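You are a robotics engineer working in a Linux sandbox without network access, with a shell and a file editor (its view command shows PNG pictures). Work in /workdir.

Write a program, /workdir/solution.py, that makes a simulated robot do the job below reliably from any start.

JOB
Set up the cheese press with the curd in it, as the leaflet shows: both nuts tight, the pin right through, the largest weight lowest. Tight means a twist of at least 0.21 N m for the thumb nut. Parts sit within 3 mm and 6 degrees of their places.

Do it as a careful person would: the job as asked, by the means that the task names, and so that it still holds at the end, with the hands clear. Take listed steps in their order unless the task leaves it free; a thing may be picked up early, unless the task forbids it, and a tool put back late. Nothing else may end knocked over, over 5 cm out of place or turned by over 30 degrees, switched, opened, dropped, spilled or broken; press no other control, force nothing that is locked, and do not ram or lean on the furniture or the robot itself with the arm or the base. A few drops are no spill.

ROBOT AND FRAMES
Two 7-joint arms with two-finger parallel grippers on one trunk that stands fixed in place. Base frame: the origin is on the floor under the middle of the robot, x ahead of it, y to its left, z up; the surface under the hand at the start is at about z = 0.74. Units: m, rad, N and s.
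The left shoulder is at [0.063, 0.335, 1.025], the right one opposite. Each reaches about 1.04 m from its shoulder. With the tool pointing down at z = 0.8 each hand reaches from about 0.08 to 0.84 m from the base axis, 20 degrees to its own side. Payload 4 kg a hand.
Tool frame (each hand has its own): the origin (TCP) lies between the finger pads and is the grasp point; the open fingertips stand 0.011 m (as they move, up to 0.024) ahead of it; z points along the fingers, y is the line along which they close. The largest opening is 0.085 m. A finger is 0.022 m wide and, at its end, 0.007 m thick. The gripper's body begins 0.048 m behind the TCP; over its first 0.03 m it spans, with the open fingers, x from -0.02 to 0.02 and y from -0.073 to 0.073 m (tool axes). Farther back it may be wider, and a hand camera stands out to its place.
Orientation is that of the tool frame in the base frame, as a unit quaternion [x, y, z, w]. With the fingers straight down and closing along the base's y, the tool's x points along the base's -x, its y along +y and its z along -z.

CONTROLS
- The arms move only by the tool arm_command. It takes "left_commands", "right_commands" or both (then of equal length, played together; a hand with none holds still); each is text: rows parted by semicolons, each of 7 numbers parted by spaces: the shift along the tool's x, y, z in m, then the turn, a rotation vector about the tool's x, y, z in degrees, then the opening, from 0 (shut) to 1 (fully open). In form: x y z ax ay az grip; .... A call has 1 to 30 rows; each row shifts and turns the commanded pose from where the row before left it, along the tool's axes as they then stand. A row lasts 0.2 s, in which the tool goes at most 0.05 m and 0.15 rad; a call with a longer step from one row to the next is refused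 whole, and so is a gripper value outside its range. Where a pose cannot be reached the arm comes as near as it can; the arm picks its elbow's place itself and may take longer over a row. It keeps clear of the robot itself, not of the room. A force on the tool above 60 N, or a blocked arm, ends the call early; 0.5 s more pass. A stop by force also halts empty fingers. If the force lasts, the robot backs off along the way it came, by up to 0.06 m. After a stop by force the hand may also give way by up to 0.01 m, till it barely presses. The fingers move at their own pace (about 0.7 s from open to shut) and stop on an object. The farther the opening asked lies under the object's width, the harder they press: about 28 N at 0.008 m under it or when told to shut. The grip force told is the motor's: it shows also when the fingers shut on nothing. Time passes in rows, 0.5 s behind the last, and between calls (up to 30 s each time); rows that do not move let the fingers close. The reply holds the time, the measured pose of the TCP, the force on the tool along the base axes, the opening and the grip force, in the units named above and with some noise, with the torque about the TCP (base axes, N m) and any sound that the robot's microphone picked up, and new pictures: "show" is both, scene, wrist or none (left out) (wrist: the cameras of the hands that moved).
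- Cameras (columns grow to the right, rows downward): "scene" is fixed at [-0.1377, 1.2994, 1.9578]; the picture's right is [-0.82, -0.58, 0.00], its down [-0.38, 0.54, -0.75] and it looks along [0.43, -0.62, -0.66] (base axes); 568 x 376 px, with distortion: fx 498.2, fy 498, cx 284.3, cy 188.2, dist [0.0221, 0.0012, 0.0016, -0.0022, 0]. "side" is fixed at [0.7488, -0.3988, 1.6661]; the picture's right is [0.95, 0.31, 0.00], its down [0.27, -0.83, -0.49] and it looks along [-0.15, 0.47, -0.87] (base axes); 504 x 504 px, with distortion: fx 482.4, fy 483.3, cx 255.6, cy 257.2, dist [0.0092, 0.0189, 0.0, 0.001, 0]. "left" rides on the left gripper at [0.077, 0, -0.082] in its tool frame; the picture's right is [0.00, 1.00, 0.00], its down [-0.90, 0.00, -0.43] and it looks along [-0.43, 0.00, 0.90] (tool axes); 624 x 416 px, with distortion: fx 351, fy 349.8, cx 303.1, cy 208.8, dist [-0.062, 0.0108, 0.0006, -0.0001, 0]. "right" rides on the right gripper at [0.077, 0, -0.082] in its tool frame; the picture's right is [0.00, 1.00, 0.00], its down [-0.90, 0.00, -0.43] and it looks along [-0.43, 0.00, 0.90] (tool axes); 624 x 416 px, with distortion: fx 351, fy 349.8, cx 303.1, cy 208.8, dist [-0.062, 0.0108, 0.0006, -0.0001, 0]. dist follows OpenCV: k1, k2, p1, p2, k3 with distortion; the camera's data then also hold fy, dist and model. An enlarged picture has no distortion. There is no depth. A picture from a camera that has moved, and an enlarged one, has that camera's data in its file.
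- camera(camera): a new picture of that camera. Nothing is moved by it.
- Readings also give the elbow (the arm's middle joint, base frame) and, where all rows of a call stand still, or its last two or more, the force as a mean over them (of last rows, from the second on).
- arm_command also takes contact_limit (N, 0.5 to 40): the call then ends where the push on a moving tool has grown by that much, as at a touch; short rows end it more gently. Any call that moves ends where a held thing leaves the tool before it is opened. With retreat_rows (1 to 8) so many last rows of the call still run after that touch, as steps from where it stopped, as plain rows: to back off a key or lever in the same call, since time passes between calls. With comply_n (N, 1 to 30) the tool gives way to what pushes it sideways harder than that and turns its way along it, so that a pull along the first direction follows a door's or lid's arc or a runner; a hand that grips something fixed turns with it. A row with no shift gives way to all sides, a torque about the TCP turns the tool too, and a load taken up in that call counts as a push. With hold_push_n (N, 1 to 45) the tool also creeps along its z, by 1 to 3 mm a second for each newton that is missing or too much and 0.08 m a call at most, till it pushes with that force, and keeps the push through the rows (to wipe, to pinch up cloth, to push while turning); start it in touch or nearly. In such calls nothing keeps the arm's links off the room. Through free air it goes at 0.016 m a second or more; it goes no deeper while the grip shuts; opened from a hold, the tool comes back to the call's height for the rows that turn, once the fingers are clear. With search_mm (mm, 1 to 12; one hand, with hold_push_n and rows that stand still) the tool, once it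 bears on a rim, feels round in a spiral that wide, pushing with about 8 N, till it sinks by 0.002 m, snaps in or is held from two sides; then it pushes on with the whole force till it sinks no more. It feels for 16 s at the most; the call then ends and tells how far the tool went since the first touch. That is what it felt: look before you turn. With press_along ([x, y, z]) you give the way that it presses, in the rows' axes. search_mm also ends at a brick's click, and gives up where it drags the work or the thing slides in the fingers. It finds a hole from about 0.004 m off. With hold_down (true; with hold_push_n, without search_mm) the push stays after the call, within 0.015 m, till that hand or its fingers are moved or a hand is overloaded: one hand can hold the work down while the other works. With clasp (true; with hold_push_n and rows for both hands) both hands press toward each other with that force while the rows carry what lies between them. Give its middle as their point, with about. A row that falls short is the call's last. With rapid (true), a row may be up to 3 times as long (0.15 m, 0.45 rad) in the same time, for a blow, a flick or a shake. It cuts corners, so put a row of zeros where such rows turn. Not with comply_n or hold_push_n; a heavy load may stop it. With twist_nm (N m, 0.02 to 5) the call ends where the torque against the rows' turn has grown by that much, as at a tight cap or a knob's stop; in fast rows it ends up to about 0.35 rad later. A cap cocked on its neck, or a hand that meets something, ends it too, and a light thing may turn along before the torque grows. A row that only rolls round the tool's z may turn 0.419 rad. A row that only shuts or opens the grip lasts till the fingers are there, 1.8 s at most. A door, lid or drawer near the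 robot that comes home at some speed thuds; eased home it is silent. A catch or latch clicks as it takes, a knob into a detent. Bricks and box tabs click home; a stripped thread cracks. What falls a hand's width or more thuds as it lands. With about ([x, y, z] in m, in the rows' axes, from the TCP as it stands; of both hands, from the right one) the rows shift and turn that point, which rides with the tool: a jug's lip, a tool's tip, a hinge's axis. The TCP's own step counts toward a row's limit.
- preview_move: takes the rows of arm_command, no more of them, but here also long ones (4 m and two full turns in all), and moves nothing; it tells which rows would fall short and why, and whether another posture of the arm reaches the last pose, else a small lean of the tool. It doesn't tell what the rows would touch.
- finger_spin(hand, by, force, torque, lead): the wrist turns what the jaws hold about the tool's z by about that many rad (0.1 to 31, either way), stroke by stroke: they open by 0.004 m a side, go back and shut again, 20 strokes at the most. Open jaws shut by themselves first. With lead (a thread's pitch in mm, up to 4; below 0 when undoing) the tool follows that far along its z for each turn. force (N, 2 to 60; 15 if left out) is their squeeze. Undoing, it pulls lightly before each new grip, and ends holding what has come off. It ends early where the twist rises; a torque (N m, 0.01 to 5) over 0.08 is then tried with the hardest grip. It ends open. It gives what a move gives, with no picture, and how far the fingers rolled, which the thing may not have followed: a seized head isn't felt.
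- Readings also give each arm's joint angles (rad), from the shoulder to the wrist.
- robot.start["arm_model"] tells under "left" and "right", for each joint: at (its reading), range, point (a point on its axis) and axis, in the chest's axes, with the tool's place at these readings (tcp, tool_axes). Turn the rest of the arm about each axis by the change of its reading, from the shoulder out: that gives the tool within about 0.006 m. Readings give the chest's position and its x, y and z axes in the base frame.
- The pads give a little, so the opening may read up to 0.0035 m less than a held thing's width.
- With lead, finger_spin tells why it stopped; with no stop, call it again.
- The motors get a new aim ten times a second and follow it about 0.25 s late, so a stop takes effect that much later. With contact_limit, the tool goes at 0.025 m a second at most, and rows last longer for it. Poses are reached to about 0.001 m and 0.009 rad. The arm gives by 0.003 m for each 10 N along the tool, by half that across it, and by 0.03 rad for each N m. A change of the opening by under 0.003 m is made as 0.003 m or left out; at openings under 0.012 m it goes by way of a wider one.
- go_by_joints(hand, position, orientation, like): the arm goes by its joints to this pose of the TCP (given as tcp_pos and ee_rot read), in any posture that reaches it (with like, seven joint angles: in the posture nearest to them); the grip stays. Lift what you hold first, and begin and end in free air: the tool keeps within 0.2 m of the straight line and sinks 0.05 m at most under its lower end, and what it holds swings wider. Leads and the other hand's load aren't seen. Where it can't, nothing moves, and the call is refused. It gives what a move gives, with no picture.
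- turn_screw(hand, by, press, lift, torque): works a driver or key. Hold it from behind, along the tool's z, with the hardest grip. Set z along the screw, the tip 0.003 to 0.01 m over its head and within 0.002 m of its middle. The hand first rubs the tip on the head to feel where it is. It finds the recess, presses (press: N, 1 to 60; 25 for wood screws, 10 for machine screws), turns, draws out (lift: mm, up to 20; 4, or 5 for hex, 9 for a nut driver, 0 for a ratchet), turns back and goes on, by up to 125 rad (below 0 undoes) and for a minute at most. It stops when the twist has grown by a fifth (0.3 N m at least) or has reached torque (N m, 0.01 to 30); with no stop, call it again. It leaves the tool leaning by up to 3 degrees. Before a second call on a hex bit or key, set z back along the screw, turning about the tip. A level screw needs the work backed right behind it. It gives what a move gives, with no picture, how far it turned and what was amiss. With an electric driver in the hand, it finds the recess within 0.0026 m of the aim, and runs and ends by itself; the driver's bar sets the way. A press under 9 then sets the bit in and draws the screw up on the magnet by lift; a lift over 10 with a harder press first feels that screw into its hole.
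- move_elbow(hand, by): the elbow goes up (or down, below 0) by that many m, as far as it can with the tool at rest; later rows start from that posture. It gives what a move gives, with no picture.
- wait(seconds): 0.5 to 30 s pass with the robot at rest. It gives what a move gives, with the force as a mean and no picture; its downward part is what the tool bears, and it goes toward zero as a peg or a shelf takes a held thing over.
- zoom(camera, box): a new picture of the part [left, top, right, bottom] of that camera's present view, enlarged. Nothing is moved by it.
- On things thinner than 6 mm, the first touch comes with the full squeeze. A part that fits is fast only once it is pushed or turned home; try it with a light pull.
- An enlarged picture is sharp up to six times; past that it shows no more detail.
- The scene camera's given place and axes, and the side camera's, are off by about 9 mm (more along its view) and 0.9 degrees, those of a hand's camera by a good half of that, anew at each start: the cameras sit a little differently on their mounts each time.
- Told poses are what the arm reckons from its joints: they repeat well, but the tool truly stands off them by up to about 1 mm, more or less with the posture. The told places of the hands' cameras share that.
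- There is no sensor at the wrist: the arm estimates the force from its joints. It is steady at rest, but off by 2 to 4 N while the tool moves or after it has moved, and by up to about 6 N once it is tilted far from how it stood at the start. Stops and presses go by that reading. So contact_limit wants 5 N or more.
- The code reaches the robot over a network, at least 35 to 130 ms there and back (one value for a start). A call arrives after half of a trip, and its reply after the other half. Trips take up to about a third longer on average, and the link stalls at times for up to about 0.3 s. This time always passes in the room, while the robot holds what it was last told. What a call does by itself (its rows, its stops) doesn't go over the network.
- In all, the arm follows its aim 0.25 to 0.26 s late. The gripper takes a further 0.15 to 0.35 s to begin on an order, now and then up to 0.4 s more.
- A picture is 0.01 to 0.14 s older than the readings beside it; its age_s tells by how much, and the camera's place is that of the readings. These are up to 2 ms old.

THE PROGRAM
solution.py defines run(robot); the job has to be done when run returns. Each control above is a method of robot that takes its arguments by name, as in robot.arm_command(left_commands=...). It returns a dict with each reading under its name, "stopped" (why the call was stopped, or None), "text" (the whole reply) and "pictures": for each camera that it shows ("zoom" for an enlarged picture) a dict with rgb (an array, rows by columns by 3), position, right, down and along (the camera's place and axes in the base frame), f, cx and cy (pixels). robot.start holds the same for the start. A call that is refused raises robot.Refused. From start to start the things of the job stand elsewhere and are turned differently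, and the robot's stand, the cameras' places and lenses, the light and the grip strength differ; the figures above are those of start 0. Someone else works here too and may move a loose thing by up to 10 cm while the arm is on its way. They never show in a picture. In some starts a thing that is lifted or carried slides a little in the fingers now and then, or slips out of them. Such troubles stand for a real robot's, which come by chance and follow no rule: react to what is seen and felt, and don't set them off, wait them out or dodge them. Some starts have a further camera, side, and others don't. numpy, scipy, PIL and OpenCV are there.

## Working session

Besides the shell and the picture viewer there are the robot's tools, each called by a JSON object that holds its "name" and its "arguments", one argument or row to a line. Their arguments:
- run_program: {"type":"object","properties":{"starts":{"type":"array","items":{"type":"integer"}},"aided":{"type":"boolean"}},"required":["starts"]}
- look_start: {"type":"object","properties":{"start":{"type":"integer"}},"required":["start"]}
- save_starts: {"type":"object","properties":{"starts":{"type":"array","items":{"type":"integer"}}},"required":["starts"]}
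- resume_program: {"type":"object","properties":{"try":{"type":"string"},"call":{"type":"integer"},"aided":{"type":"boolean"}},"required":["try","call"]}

Start 0 reads:
time: 0.0
left_tcp_pos: [0.5381, 0.3544, 0.9989]
left_ee_rot: [0.0, 1.0, 0.0, 0.001]
left_ft_force: [0.0, 0.0, 0.0]
left_wrist_torque: [0.0, 0.0, 0.0]
left_gripper_width: 0.0851
left_grasp_force: 0.1
left_joint angles: [0.571, 0.593, 1.061, 1.471, -0.52, 1.381, -2.627]
left_elbow: [0.267, 0.2079, 1.3708]
right_tcp_pos: [0.5349, -0.0959, 1.0018]
right_ee_rot: [0.0, 1.0, 0.0, 0.0]
right_ft_force: [0.0, 0.0, 0.0]
right_wrist_torque: [0.0, 0.0, 0.0]
right_gripper_width: 0.0851
right_grasp_force: 0.1
right_joint angles: [0.175, 0.616, -0.525, 1.223, 0.3, 1.377, 2.466]
right_elbow: [0.2979, -0.2941, 1.3699]
chest position: [-0.0, -0.0001, 1.025]
chest axes: [[1.0, -0.0002, 0.0], [0.0002, 1.0, 0.0], [0.0, 0.0, 1.0]]
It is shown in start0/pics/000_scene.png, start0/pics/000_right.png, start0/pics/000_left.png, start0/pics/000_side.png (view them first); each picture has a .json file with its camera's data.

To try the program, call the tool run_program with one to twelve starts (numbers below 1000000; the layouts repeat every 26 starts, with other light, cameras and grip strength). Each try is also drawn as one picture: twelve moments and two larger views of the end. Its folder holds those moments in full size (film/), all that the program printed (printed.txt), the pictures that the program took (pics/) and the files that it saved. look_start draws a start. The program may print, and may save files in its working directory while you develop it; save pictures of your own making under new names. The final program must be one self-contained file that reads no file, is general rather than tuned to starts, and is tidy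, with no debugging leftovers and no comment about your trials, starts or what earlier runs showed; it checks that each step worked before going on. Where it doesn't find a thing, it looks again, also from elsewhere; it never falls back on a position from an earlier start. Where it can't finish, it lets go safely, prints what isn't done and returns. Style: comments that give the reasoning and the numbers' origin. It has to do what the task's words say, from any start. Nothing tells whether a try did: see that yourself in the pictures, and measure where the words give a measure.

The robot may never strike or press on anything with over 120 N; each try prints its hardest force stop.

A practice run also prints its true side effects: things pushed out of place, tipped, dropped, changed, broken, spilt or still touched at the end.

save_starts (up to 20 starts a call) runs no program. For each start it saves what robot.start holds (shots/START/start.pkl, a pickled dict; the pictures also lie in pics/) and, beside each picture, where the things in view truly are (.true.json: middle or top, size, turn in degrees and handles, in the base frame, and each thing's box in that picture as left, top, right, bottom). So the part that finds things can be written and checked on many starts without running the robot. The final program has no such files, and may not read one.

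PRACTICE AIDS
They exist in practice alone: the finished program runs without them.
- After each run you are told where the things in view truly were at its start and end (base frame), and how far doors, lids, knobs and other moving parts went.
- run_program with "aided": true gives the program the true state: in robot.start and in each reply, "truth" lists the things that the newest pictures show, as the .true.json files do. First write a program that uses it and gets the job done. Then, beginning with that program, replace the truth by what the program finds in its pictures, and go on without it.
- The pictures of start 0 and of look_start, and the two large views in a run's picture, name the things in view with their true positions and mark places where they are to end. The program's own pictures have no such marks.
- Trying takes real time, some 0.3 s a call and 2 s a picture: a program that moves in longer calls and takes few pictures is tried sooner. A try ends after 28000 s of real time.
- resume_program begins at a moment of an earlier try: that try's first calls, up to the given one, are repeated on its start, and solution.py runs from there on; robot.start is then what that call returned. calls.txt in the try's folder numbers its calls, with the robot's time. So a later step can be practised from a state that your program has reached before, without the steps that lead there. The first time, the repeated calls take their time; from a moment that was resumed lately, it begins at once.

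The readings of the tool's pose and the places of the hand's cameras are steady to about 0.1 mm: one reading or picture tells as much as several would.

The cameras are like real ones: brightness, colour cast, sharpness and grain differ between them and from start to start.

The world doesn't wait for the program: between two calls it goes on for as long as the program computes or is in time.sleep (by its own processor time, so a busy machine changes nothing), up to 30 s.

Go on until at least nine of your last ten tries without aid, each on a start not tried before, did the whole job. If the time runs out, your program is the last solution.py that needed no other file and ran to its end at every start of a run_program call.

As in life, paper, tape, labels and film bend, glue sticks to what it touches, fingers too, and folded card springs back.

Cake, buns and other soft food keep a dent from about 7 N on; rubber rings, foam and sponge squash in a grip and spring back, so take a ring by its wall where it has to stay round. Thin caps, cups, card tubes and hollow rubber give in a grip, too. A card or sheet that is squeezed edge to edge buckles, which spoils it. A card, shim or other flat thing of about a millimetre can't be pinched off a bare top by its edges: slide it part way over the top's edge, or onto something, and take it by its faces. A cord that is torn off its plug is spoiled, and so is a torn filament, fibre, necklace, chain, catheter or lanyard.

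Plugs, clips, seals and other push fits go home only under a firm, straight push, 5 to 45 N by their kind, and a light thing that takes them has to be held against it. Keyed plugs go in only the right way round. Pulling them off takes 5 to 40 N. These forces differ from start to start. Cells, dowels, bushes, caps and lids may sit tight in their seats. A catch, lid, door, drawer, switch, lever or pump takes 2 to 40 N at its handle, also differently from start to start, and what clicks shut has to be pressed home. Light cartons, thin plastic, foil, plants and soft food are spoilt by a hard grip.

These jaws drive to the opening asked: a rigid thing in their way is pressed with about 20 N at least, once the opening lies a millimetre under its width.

```bash
cd /workdir; ls -laR . | head -50; cat start0/pics/*.json; nproc; free -g; python3 -V
```

```text
.:
total 16
drwxr-xr-x  4 agent agent 4096 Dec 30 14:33 .
drwxr-xr-x 22 root  root  4096 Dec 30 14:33 ..
drwxr-xr-x  2 agent agent 4096 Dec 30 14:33 pics
drwxr-xr-x  3 agent agent 4096 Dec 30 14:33 start0

./pics:
total 8
drwxr-xr-x 2 agent agent 4096 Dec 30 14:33 .
drwxr-xr-x 4 agent agent 4096 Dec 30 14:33 ..

./start0:
total 12
drwxr-xr-x 3 agent agent 4096 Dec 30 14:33 .
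drwxr-xr-x 4 agent agent 4096 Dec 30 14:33 ..
drwxr-xr-x 2 agent agent 4096 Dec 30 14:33 pics

./start0/pics:
total 1304
drwxr-xr-x 2 agent agent   4096 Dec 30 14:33 .
drwxr-xr-x 3 agent agent   4096 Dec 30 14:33 ..
-rw-r--r-- 1 agent agent    274 Jan  1  1970 000_left.json
-rw-r--r-- 1 agent agent 307780 Jan  1  1970 000_left.png
-rw-r--r-- 1 agent agent    271 Jan  1  1970 000_right.json
-rw-r--r-- 1 agent agent 322090 Jan  1  1970 000_right.png
-rw-r--r-- 1 agent agent    276 Jan  1  1970 000_scene.json
-rw-r--r-- 1 agent agent 326866 Jan  1  1970 000_scene.png
-rw-r--r-- 1 agent agent    270 Jan  1  1970 000_side.json
-rw-r--r-- 1 agent agent 347659 Jan  1  1970 000_side.png
{"position": [0.4601, 0.3544, 1.0795], "right": [0.0004, 1.0, -0.0018], "down": [0.9018, 0.0003, 0.4322], "along": [0.4322, -0.0018, -0.9018], "f": 351.0, "cx": 303.1, "cy": 208.8, "fy": 349.8, "dist": [-0.062, 0.0108, 0.0006, -0.0001, 0], "model": "radial", "age_s": 0.017}{"position": [0.4572, -0.0962, 1.083], "right": [0.0, 1.0, -0.0016], "down": [0.9025, 0.0007, 0.4307], "along": [0.4307, -0.0015, -0.9025], "f": 351.0, "cx": 303.1, "cy": 208.8, "fy": 349.8, "dist": [-0.062, 0.0108, 0.0006, -0.0001, 0], "model": "radial", "age_s": 0.025}{"position": [-0.1377, 1.2994, 1.9578], "right": [-0.817, -0.5767, 0.0], "down": [-0.3786, 0.5363, -0.7544], "along": [0.435, -0.6163, -0.6565], "f": 498.2, "cx": 284.3, "cy": 188.2, "fy": 498.0, "dist": [0.0221, 0.0012, 0.0016, -0.0022, 0], "model": "radial", "age_s": 0.099}{"position": [0.7488, -0.3988, 1.6661], "right": [0.9497, 0.3132, 0.0], "down": [0.2731, -0.828, -0.4897], "along": [-0.1534, 0.4651, -0.8719], "f": 482.4, "cx": 255.6, "cy": 257.2, "fy": 483.3, "dist": [0.0092, 0.0189, 0.0, 0.001, 0], "model": "radial", "age_s": 0.034}2
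               total        used        free      shared  buff/cache   available
Mem:               3           0           3           0           0           3
Swap:              0           0           0
Python 3.13.15
```

View /workdir/start0/pics/000_scene.png

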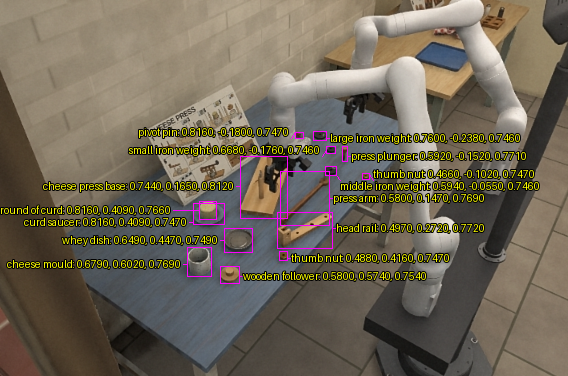

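View /workdir/start0/pics/000_side.png

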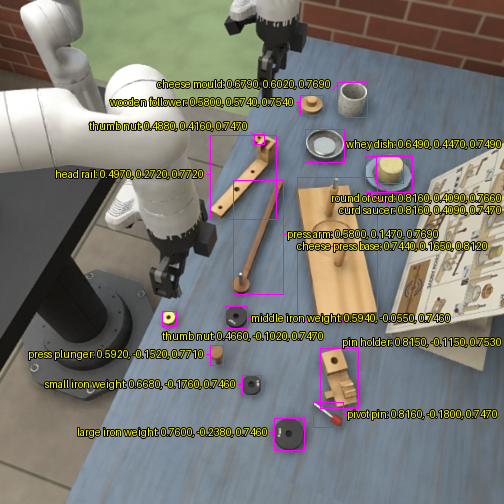

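View /workdir/start0/pics/000_left.png

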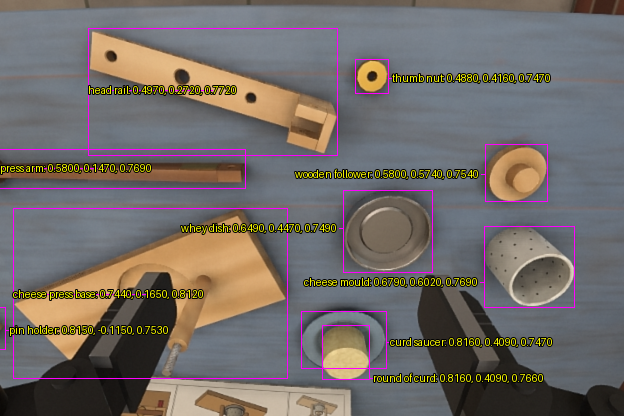

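View /workdir/start0/pics/000_right.png

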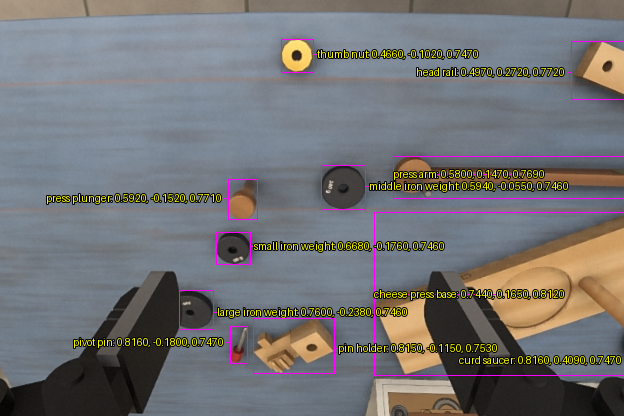

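{"name": "save_starts", "arguments": {
  "starts": [0,1,2,3,4,5,6,7,8,9,10,11,12,13,14,15,16,17,18,19]
}}

```text
shots/0: start.pkl, pics/000_scene.true.json, pics/000_right.true.json, pics/000_left.true.json, pics/000_side.true.json
shots/1: start.pkl, pics/000_scene.true.json, pics/000_right.true.json, pics/000_left.true.json, pics/000_side.true.json
shots/2: start.pkl, pics/000_scene.true.json, pics/000_right.true.json, pics/000_left.true.json, pics/000_side.true.json
shots/3: start.pkl, pics/000_scene.true.json, pics/000_right.true.json, pics/000_left.true.json, pics/000_side.true.json
shots/4: start.pkl, pics/000_scene.true.json, pics/000_right.true.json, pics/000_left.true.json, pics/000_side.true.json
shots/5: start.pkl, pics/000_scene.true.json, pics/000_right.true.json, pics/000_left.true.json, pics/000_side.true.json
shots/6: start.pkl, pics/000_scene.true.json, pics/000_right.true.json, pics/000_left.true.json, pics/000_side.true.json
shots/7: start.pkl, pics/000_scene.true.json, pics/000_right.true.json, pics/000_left.true.json, pics/000_side.true.json
shots/8: start.pkl, pics/000_scene.true.json, pics/000_right.true.json, pics/000_left.true.json, pics/000_side.true.json
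shots/9: start.pkl, pics/000_scene.true.json, pics/000_right.true.json, pics/000_left.true.json, pics/000_side.true.json
shots/10: start.pkl, pics/000_scene.true.json, pics/000_right.true.json, pics/000_left.true.json, pics/000_side.true.json
shots/11: start.pkl, pics/000_scene.true.json, pics/000_right.true.json, pics/000_left.true.json, pics/000_side.true.json
shots/12: start.pkl, pics/000_scene.true.json, pics/000_right.true.json, pics/000_left.true.json, pics/000_side.true.json
shots/13: start.pkl, pics/000_scene.true.json, pics/000_right.true.json, pics/000_left.true.json, pics/000_side.true.json
shots/14: start.pkl, pics/000_scene.true.json, pics/000_right.true.json, pics/000_left.true.json, pics/000_side.true.json
shots/15: start.pkl, pics/000_scene.true.json, pics/000_right.true.json, pics/000_left.true.json, pics/000_side.true.json
shots/16: start.pkl, pics/000_scene.true.json, pics/000_right.true.json, pics/000_left.true.json, pics/000_side.true.json
shots/17: start.pkl, pics/000_scene.true.json, pics/000_right.true.json, pics/000_left.true.json, pics/000_side.true.json
shots/18: start.pkl, pics/000_scene.true.json, pics/000_right.true.json, pics/000_left.true.json, pics/000_side.true.json
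shots/19: start.pkl, pics/000_scene.true.json, pics/000_right.true.json, pics/000_left.true.json, pics/000_side.true.json
```

```bash
cd /workdir; ls -R shots/0; python3 -c "
import pickle, json
s=pickle.load(open('shots/0/start.pkl','rb'))
for k,v in s.items():
    if k=='pictures':
        for c,p in v.items(): print(c,{a:(b if a!='rgb' else b.shape) for a,b in p.items()})
    else: print(k,':',v)
"; cat shots/0/pics/000_side.true.json; pip list 2>/dev/null
```

```text
shots/0:
pics
start.pkl

shots/0/pics:
000_left.json
000_left.png
000_left.true.json
000_right.json
000_right.png
000_right.true.json
000_scene.json
000_scene.png
000_scene.true.json
000_side.json
000_side.png
000_side.true.json
stopped : None
text : time: 0.0
left_tcp_pos: [0.5381, 0.3544, 0.9989]
left_ee_rot: [0.0, 1.0, 0.0, 0.001]
left_ft_force: [0.0, 0.0, 0.0]
left_wrist_torque: [0.0, 0.0, 0.0]
left_gripper_width: 0.0851
left_grasp_force: 0.1
left_joint angles: [0.571, 0.593, 1.061, 1.471, -0.52, 1.381, -2.627]
left_elbow: [0.267, 0.2079, 1.3708]
right_tcp_pos: [0.5349, -0.0959, 1.0018]
right_ee_rot: [0.0, 1.0, 0.0, 0.0]
right_ft_force: [0.0, 0.0, 0.0]
right_wrist_torque: [0.0, 0.0, 0.0]
right_gripper_width: 0.0851
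right_grasp_force: 0.1
right_joint angles: [0.175, 0.616, -0.525, 1.223, 0.3, 1.377, 2.466]
right_elbow: [0.2979, -0.2941, 1.3699]
chest position: [-0.0, -0.0001, 1.025]
chest axes: [[1.0, -0.0002, 0.0], [0.0002, 1.0, 0.0], [0.0, 0.0, 1.0]]
time : 0.0
left_tcp_pos : [0.5381, 0.3544, 0.9989]
left_ee_rot : [0.0, 1.0, 0.0, 0.001]
left_ft_force : [0.0, 0.0, 0.0]
left_wrist_torque : [0.0, 0.0, 0.0]
left_gripper_width : 0.0851
left_grasp_force : 0.1
left_joint angles : [0.571, 0.593, 1.061, 1.471, -0.52, 1.381, -2.627]
left_elbow : [0.267, 0.2079, 1.3708]
right_tcp_pos : [0.5349, -0.0959, 1.0018]
right_ee_rot : [0.0, 1.0, 0.0, 0.0]
right_ft_force : [0.0, 0.0, 0.0]
right_wrist_torque : [0.0, 0.0, 0.0]
right_gripper_width : 0.0851
right_grasp_force : 0.1
right_joint angles : [0.175, 0.616, -0.525, 1.223, 0.3, 1.377, 2.466]
right_elbow : [0.2979, -0.2941, 1.3699]
chest position : [-0.0, -0.0001, 1.025]
chest axes : [[1.0, -0.0002, 0.0], [0.0002, 1.0, 0.0], [0.0, 0.0, 1.0]]
scene {'position': array([-0.1377,  1.2994,  1.9578]), 'right': array([-0.817 , -0.5767,  0.    ]), 'down': array([-0.3786,  0.5363, -0.7544]), 'along': array([ 0.435 , -0.6163, -0.6565]), 'f': 498.2, 'cx': 284.3, 'cy': 188.2, 'fy': 498.0, 'dist': array([ 0.0221,  0.0012,  0.0016, -0.0022,  0.    ]), 'model': 'radial', 'age_s': 0.099, 'rgb': (376, 568, 3)}
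right {'position': array([ 0.4572, -0.0962,  1.083 ]), 'right': array([ 0.    ,  1.    , -0.0016]), 'down': array([9.025e-01, 7.000e-04, 4.307e-01]), 'along': array([ 0.4307, -0.0015, -0.9025]), 'f': 351.0, 'cx': 303.1, 'cy': 208.8, 'fy': 349.8, 'dist': array([-0.062 ,  0.0108,  0.0006, -0.0001,  0.    ]), 'model': 'radial', 'age_s': 0.025, 'rgb': (416, 624, 3)}
left {'position': array([0.4601, 0.3544, 1.0795]), 'right': array([ 4.0e-04,  1.0e+00, -1.8e-03]), 'down': array([9.018e-01, 3.000e-04, 4.322e-01]), 'along': array([ 0.4322, -0.0018, -0.9018]), 'f': 351.0, 'cx': 303.1, 'cy': 208.8, 'fy': 349.8, 'dist': array([-0.062 ,  0.0108,  0.0006, -0.0001,  0.    ]), 'model': 'radial', 'age_s': 0.017, 'rgb': (416, 624, 3)}
side {'position': array([ 0.7488, -0.3988,  1.6661]), 'right': array([0.9497, 0.3132, 0.    ]), 'down': array([ 0.2731, -0.828 , -0.4897]), 'along': array([-0.1534,  0.4651, -0.8719]), 'f': 482.4, 'cx': 255.6, 'cy': 257.2, 'fy': 483.3, 'dist': array([0.0092, 0.0189, 0.    , 0.001 , 0.    ]), 'model': 'radial', 'age_s': 0.034, 'rgb': (504, 504, 3)}
arm_model : {'left': {'at': [0.57037, 0.59341, 1.06151, 1.47061, -0.52028, 1.38038, -2.62602], 'range': [[-3.05433, 3.05433], [-2.19911, 2.19911], [-3.05433, 3.05433], [0.03491, 2.53073], [-3.05433, 3.05433], [-2.04204, 2.04204], [-3.05433, 3.05433]], 'point': [[0.06, 0.33, -0.1284], [0.0629, 0.3345, 0.0], [0.1654, 0.2764, 0.1744], [0.2666, 0.2078, 0.3457], [0.4469, 0.3035, 0.3034], [0.5375, 0.3546, 0.2835], [0.5378, 0.3545, 0.116]], 'axis': [[0.0, 0.0, -1.0], [0.5399, 0.8417, 0.0], [0.4706, -0.3019, 0.8291], [-0.3461, 0.8012, 0.4882], [0.8546, 0.4839, -0.1882], [-0.4927, 0.8702, -0.0001], [0.001, 0.0005, -1.0]], 'slides': [False, False, False, False, False, False, False], 'tcp': [0.5379, 0.3546, -0.026], 'tool_axes':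 [[-1.0, 0.0003, -0.001], [0.0003, 1.0, 0.0005], [0.001, 0.0005, -1.0]]}, 'right': {'at': [0.17471, 0.61662, -0.52569, 1.22348, 0.2995, 1.37706, 2.46563], 'range': [[-3.05433, 3.05433], [-2.19911, 2.19911], [-3.05433, 3.05433], [0.03491, 2.53073], [-3.05433, 3.05433], [-2.04204, 2.04204], [-3.05433, 3.05433]], 'point': [[0.06, -0.33, -0.1284], [0.0609, -0.3353, 0.0], [0.1818, -0.3204, 0.1716], [0.2981, -0.2943, 0.3451], [0.4541, -0.1613, 0.3068], [0.535, -0.0961, 0.2864], [0.5348, -0.0959, 0.119]], 'axis': [[0.0, 0.0, 1.0], [-0.1738, 0.9848, 0.0], [-0.5694, -0.1005, -0.8159], [-0.5535, 0.7807, 0.2902], [-0.7653, -0.6142, 0.1926], [-0.6258, 0.78, 0.0008], [0.0006, -0.0005, 1.0]], 'slides': [False, False, False, False, False, False, False], 'tcp': [0.5348, -0.0958, -0.0231], 'tool_axes': [[-1.0, -0.0002, 0.0006], [-0.0002, 1.0, 0.0005], [-0.0006, 0.0005, -1.0]]}}
{"time_s": 0.0, "things": [{"name": "cheese press base", "centre": [0.744, 0.165, 0.812], "size": [0.32, 0.12, 0.145], "yaw": -66.0, "tilt": 0, "foot_top_z": [0.74, 0.885], "box": [297, 177, 377, 320]}, {"name": "whey dish", "centre": [0.649, 0.447, 0.749], "size": [0.094, 0.094, 0.018], "yaw": -90.0, "tilt": 0, "foot_top_z": [0.74, 0.758], "box": [305, 129, 344, 162]}, {"name": "cheese mould", "centre": [0.679, 0.602, 0.769], "size": [0.067, 0.067, 0.058], "yaw": 83.0, "tilt": 0, "foot_top_z": [0.74, 0.798], "box": [337, 82, 367, 117]}, {"name": "round of curd", "centre": [0.816, 0.409, 0.766], "size": [0.056, 0.056, 0.042], "yaw": -92.0, "tilt": 0, "foot_top_z": [0.745, 0.787], "box": [376, 155, 403, 183]}, {"name": "wooden follower", "centre": [0.58, 0.574, 0.754], "size": [0.058, 0.058, 0.028], "yaw": 35.0, "tilt": 0, "foot_top_z": [0.74, 0.768], "box": [300, 95, 323, 115]}, {"name": "head rail", "centre": [0.497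, 0.272, 0.772], "size": [0.219, 0.032, 0.065], "yaw": -107.0, "tilt": 0, "foot_top_z": [0.74, 0.805], "box": [210, 135, 276, 219]}, {"name": "press plunger", "centre": [0.592, -0.152, 0.771], "size": [0.024, 0.024, 0.062], "yaw": -126.0, "tilt": 0, "foot_top_z": [0.74, 0.802], "box": [210, 345, 223, 365]}, {"name": "press arm", "centre": [0.58, 0.147, 0.769], "size": [0.297, 0.036, 0.058], "yaw": -90.0, "tilt": 0, "foot_top_z": [0.74, 0.798], "box": [233, 180, 283, 294]}, {"name": "pivot pin", "centre": [0.816, -0.18, 0.747], "size": [0.015, 0.06, 0.015], "yaw": -108.0, "tilt": 135, "foot_top_z": [0.737, 0.758], "box": [313, 402, 343, 427]}, {"name": "large iron weight", "centre": [0.76, -0.238, 0.746], "size": [0.054, 0.051, 0.012], "yaw": -77.0, "tilt": 0, "foot_top_z": [0.74, 0.752], "box": [274, 418, 304, 450]}, {"name": "middle iron weight", "centre": [0.594, -0.055, 0.746], "size": [0.045, 0.043, 0.012], "yaw": -12.0, "tilt": 0, "foot_top_z": [0.74, 0.752], "box": [225, 306, 247, 328]}, {"name": "small iron weight", "centre": [0.668, -0.176, 0.746], "size": [0.037, 0.035, 0.012], "yaw": 118.0, "tilt": 0, "foot_top_z": [0.74, 0.752], "box": [242, 375, 261, 395]}, {"name": "thumb nut", "centre": [0.488, 0.416, 0.747], "size": [0.028, 0.028, 0.014], "yaw": -79.0, "tilt": 0, "foot_top_z": [0.74, 0.754], "box": [254, 134, 264, 144]}, {"name": "thumb nut", "centre": [0.466, -0.102, 0.747], "size": [0.028, 0.028, 0.014], "yaw": 82.0, "tilt": 0, "foot_top_z": [0.74, 0.754], "box": [162, 311, 176, 326]}, {"name": "pin holder", "centre": [0.815, -0.115, 0.753], "size": [0.1, 0.056, 0.026], "yaw": -56.0, "tilt": 0, "foot_top_z": [0.74, 0.766], "box": [320, 348, 358, 408]}, {"name": "curd saucer", "centre": [0.816, 0.409, 0.747], "size": [0.11, 0.11, 0.014], "yaw": -92.0, "tilt":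 0, "foot_top_z": [0.74, 0.754], "box": [365, 156, 412, 192]}]}
```

{"name": "save_starts", "arguments": {
  "starts": [20,21,22,23,24,25]
}}

```text
shots/20: start.pkl, pics/000_scene.true.json, pics/000_right.true.json, pics/000_left.true.json, pics/000_side.true.json
shots/21: start.pkl, pics/000_scene.true.json, pics/000_right.true.json, pics/000_left.true.json, pics/000_side.true.json
shots/22: start.pkl, pics/000_scene.true.json, pics/000_right.true.json, pics/000_left.true.json, pics/000_side.true.json
shots/23: start.pkl, pics/000_scene.true.json, pics/000_right.true.json, pics/000_left.true.json, pics/000_side.true.json
shots/24: start.pkl, pics/000_scene.true.json, pics/000_right.true.json, pics/000_left.true.json, pics/000_side.true.json
shots/25: start.pkl, pics/000_scene.true.json, pics/000_right.true.json, pics/000_left.true.json, pics/000_side.true.json
```

```bash
cd /workdir; mkdir -p dev; cat > dev/mont.py <<'E'
import pickle, numpy as np, cv2, sys
def load(i): return pickle.load(open(f'/workdir/shots/{i}/start.pkl','rb'))
if __name__=='__main__':
    for g in range(0,26,6):
        rows=[]
        ims=[]
        for i in range(g,min(26,g+6)):
            s=load(i)
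            im=np.hstack([s['pictures']['right']['rgb'],s['pictures']['left']['rgb']])
            im=cv2.resize(im,None,fx=0.75,fy=0.75,interpolation=cv2.INTER_AREA).copy()
            cv2.putText(im,str(i),(5,25),0,0.9,(255,255,0),2)
            ims.append(im)
        while len(ims)<6: ims.append(np.zeros_like(ims[0]))
        m=np.vstack([np.hstack(ims[k:k+2]) for k in range(0,6,2)])
        cv2.imwrite(f'/workdir/dev/m{g}.png',m[:,:,::-1])
    for i in range(26):
        s=load(i); print(i,list(s['pictures']),s['left_tcp_pos'],s['right_tcp_pos'],s['chest position'],[ (p['rgb'].shape,p['f']) for p in s['pictures'].values()])
E
python3 dev/mont.py; python3 -c "import cv2,scipy,numpy;print(cv2.__version__,scipy.__version__,numpy.__version__)"; python3 -c "import torch"; python3 -c "import sklearn"; python3 -c "import matplotlib"; which gcc
```

```text
0 ['scene', 'right', 'left', 'side'] [0.5381, 0.3544, 0.9989] [0.5349, -0.0959, 1.0018] [-0.0, -0.0001, 1.025] [((376, 568, 3), 498.2), ((416, 624, 3), 351.0), ((416, 624, 3), 351.0), ((504, 504, 3), 482.4)]
1 ['scene', 'right', 'left', 'side'] [0.4833, 0.2492, 0.992] [0.496, -0.2221, 1.0556] [0.0002, -0.0001, 1.0247] [((376, 568, 3), 498.2), ((416, 624, 3), 351.0), ((416, 624, 3), 351.0), ((504, 504, 3), 447.5)]
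2 ['scene', 'right', 'left', 'side'] [0.4942, 0.2255, 1.0199] [0.5177, -0.1645, 1.0406] [-0.0, 0.0, 1.0248] [((376, 568, 3), 484.1), ((416, 624, 3), 351.0), ((416, 624, 3), 351.0), ((504, 504, 3), 680.2)]
3 ['scene', 'right', 'left', 'side'] [0.4811, 0.2537, 1.0631] [0.421, -0.1851, 1.0938] [0.0002, -0.0001, 1.0248] [((376, 568, 3), 416.2), ((416, 624, 3), 351.0), ((416, 624, 3), 351.0), ((504, 504, 3), 481.4)]
4 ['scene', 'right', 'left', 'side'] [0.523, 0.3463, 0.9934] [0.5253, -0.139, 1.004] [-0.0, 0.0001, 1.0248] [((376, 568, 3), 498.2), ((416, 624, 3), 351.0), ((416, 624, 3), 351.0), ((504, 504, 3), 477.4)]
5 ['scene', 'right', 'left', 'side'] [0.4997, 0.2144, 1.0448] [0.5196, -0.1609, 0.995] [-0.0002, 0.0003, 1.0249] [((376, 568, 3), 375.8), ((416, 624, 3), 351.0), ((416, 624, 3), 351.0), ((504, 504, 3), 680.2)]
6 ['scene', 'right', 'left', 'side'] [0.4785, 0.2584, 1.0711] [0.4355, -0.1476, 1.0583] [0.0, 0.0001, 1.0245] [((376, 568, 3), 455.3), ((416, 624, 3), 351.0), ((416, 624, 3), 351.0), ((504, 504, 3), 680.2)]
7 ['scene', 'right', 'left', 'side'] [0.4284, 0.1673, 1.0854] [0.4287, -0.1652, 1.0808] [-0.0002, -0.0001, 1.0247] [((376, 568, 3), 387.4), ((416, 624, 3), 351.0), ((416, 624, 3), 351.0), ((504, 504, 3), 516.1)]
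8 ['scene', 'right', 'left', 'side'] [0.4852, 0.2429, 1.068] [0.5224, -0.1479, 1.0329] [-0.0001, -0.0001, 1.0248] [((376, 568, 3), 390.0), ((416, 624, 3), 351.0), ((416, 624, 3), 351.0), ((504, 504, 3), 431.0)]
9 ['scene', 'right', 'left', 'side'] [0.4542, 0.2992, 1.0545] [0.4426, -0.1245, 1.0455] [0.0002, -0.0, 1.0247] [((376, 568, 3), 498.2), ((416, 624, 3), 351.0), ((416, 624, 3), 351.0), ((504, 504, 3), 555.9)]
10 ['scene', 'right', 'left', 'side'] [0.4781, 0.2584, 1.0389] [0.4419, -0.1285, 1.066] [-0.0001, -0.0001, 1.025] [((376, 568, 3), 367.0), ((416, 624, 3), 351.0), ((416, 624, 3), 351.0), ((504, 504, 3), 680.2)]
11 ['scene', 'right', 'left', 'side'] [0.5328, 0.1079, 1.0116] [0.4375, -0.3226, 1.0822] [-0.0001, 0.0, 1.0248] [((376, 568, 3), 431.4), ((416, 624, 3), 351.0), ((416, 624, 3), 351.0), ((504, 504, 3), 598.0)]
12 ['scene', 'right', 'left', 'side'] [0.4698, 0.2734, 1.0279] [0.5113, -0.1832, 0.9981] [0.0, -0.0, 1.0249] [((376, 568, 3), 498.2), ((416, 624, 3), 351.0), ((416, 624, 3), 351.0), ((504, 504, 3), 680.2)]
13 ['scene', 'right', 'left', 'side'] [0.4662, 0.2804, 1.0833] [0.5026, -0.2068, 1.041] [-0.0, 0.0, 1.0249] [((376, 568, 3), 358.9), ((416, 624, 3), 351.0), ((416, 624, 3), 351.0), ((504, 504, 3), 440.9)]
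14 ['scene', 'right', 'left', 'side'] [0.5476, 0.4407, 1.0393] [0.439, -0.1349, 1.0616] [0.0001, -0.0001, 1.0247] [((376, 568, 3), 366.1), ((416, 624, 3), 351.0), ((416, 624, 3), 351.0), ((504, 504, 3), 680.2)]
15 ['scene', 'right', 'left', 'side'] [0.5108, 0.3636, 1.0156] [0.5207, -0.1527, 1.007] [0.0001, 0.0002, 1.0247] [((376, 568, 3), 470.0), ((416, 624, 3), 351.0), ((416, 624, 3), 351.0), ((504, 504, 3), 680.2)]
16 ['scene', 'right', 'left', 'side'] [0.5024, 0.2076, 0.9898] [0.5063, -0.1972, 1.0087] [-0.0001, 0.0, 1.0248] [((376, 568, 3), 370.5), ((416, 624, 3), 351.0), ((416, 624, 3), 351.0), ((504, 504, 3), 564.0)]
17 ['scene', 'right', 'left', 'side'] [0.4458, 0.1127, 1.0696] [0.496, -0.2216, 1.0101] [-0.0, 0.0001, 1.0249] [((376, 568, 3), 406.8), ((416, 624, 3), 351.0), ((416, 624, 3), 351.0), ((504, 504, 3), 440.7)]
18 ['scene', 'right', 'left', 'side'] [0.5068, 0.1958, 1.002] [0.4957, -0.2229, 1.0442] [-0.0001, 0.0, 1.0248] [((376, 568, 3), 410.9), ((416, 624, 3), 351.0), ((416, 624, 3), 351.0), ((504, 504, 3), 447.5)]
19 ['scene', 'right', 'left', 'side'] [0.4941, 0.2276, 1.0277] [0.4371, -0.142, 1.0513] [0.0001, -0.0003, 1.0248] [((376, 568, 3), 458.1), ((416, 624, 3), 351.0), ((416, 624, 3), 351.0), ((504, 504, 3), 460.9)]
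20 ['scene', 'right', 'left', 'side'] [0.4242, 0.1786, 1.09] [0.5114, -0.1836, 0.9983] [-0.0002, -0.0001, 1.0248] [((376, 568, 3), 328.3), ((416, 624, 3), 351.0), ((416, 624, 3), 351.0), ((504, 504, 3), 455.4)]
21 ['scene', 'right', 'left', 'side'] [0.4729, 0.2678, 1.0479] [0.5335, -0.1053, 1.0051] [-0.0, 0.0001, 1.0249] [((376, 568, 3), 327.8), ((416, 624, 3), 351.0), ((416, 624, 3), 351.0), ((504, 504, 3), 475.7)]
22 ['scene', 'right', 'left', 'side'] [0.5583, 0.4414, 0.9929] [0.3735, -0.0432, 1.0415] [-0.0, -0.0, 1.0248] [((376, 568, 3), 362.0), ((416, 624, 3), 351.0), ((416, 624, 3), 351.0), ((504, 504, 3), 680.2)]
23 ['scene', 'right', 'left', 'side'] [0.4484, 0.1032, 1.062] [0.4394, -0.3196, 1.0441] [0.0001, -0.0001, 1.0247] [((376, 568, 3), 394.8), ((416, 624, 3), 351.0), ((416, 624, 3), 351.0), ((504, 504, 3), 613.9)]
24 ['scene', 'right', 'left', 'side'] [0.5002, 0.2123, 1.0479] [0.5069, -0.1965, 1.0259] [0.0, -0.0001, 1.0249] [((376, 568, 3), 410.7), ((416, 624, 3), 351.0), ((416, 624, 3), 351.0), ((504, 504, 3), 520.1)]
25 ['scene', 'right', 'left', 'side'] [0.4822, 0.2504, 0.9901] [0.5243, -0.1432, 1.0186] [-0.0, -0.0, 1.0248] [((376, 568, 3), 346.1), ((416, 624, 3), 351.0), ((416, 624, 3), 351.0), ((504, 504, 3), 431.1)]
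4.12.0 1.16.1 2.3.5Traceback (most recent call last):
  File "<string>", line 1, in <module>
    import torch
ModuleNotFoundError: No module named 'torch'
Traceback (most recent call last):
  File "<string>", line 1, in <module>
    import sklearn
ModuleNotFoundError: No module named 'sklearn'
Traceback (most recent call last):
  File "<string>", line 1, in <module>
    import matplotlib
ModuleNotFoundError: No module named 'matplotlib'
which: no gcc in (/usr/local/sbin:/usr/local/bin:/usr/sbin:/usr/bin:/sbin:/bin)
```

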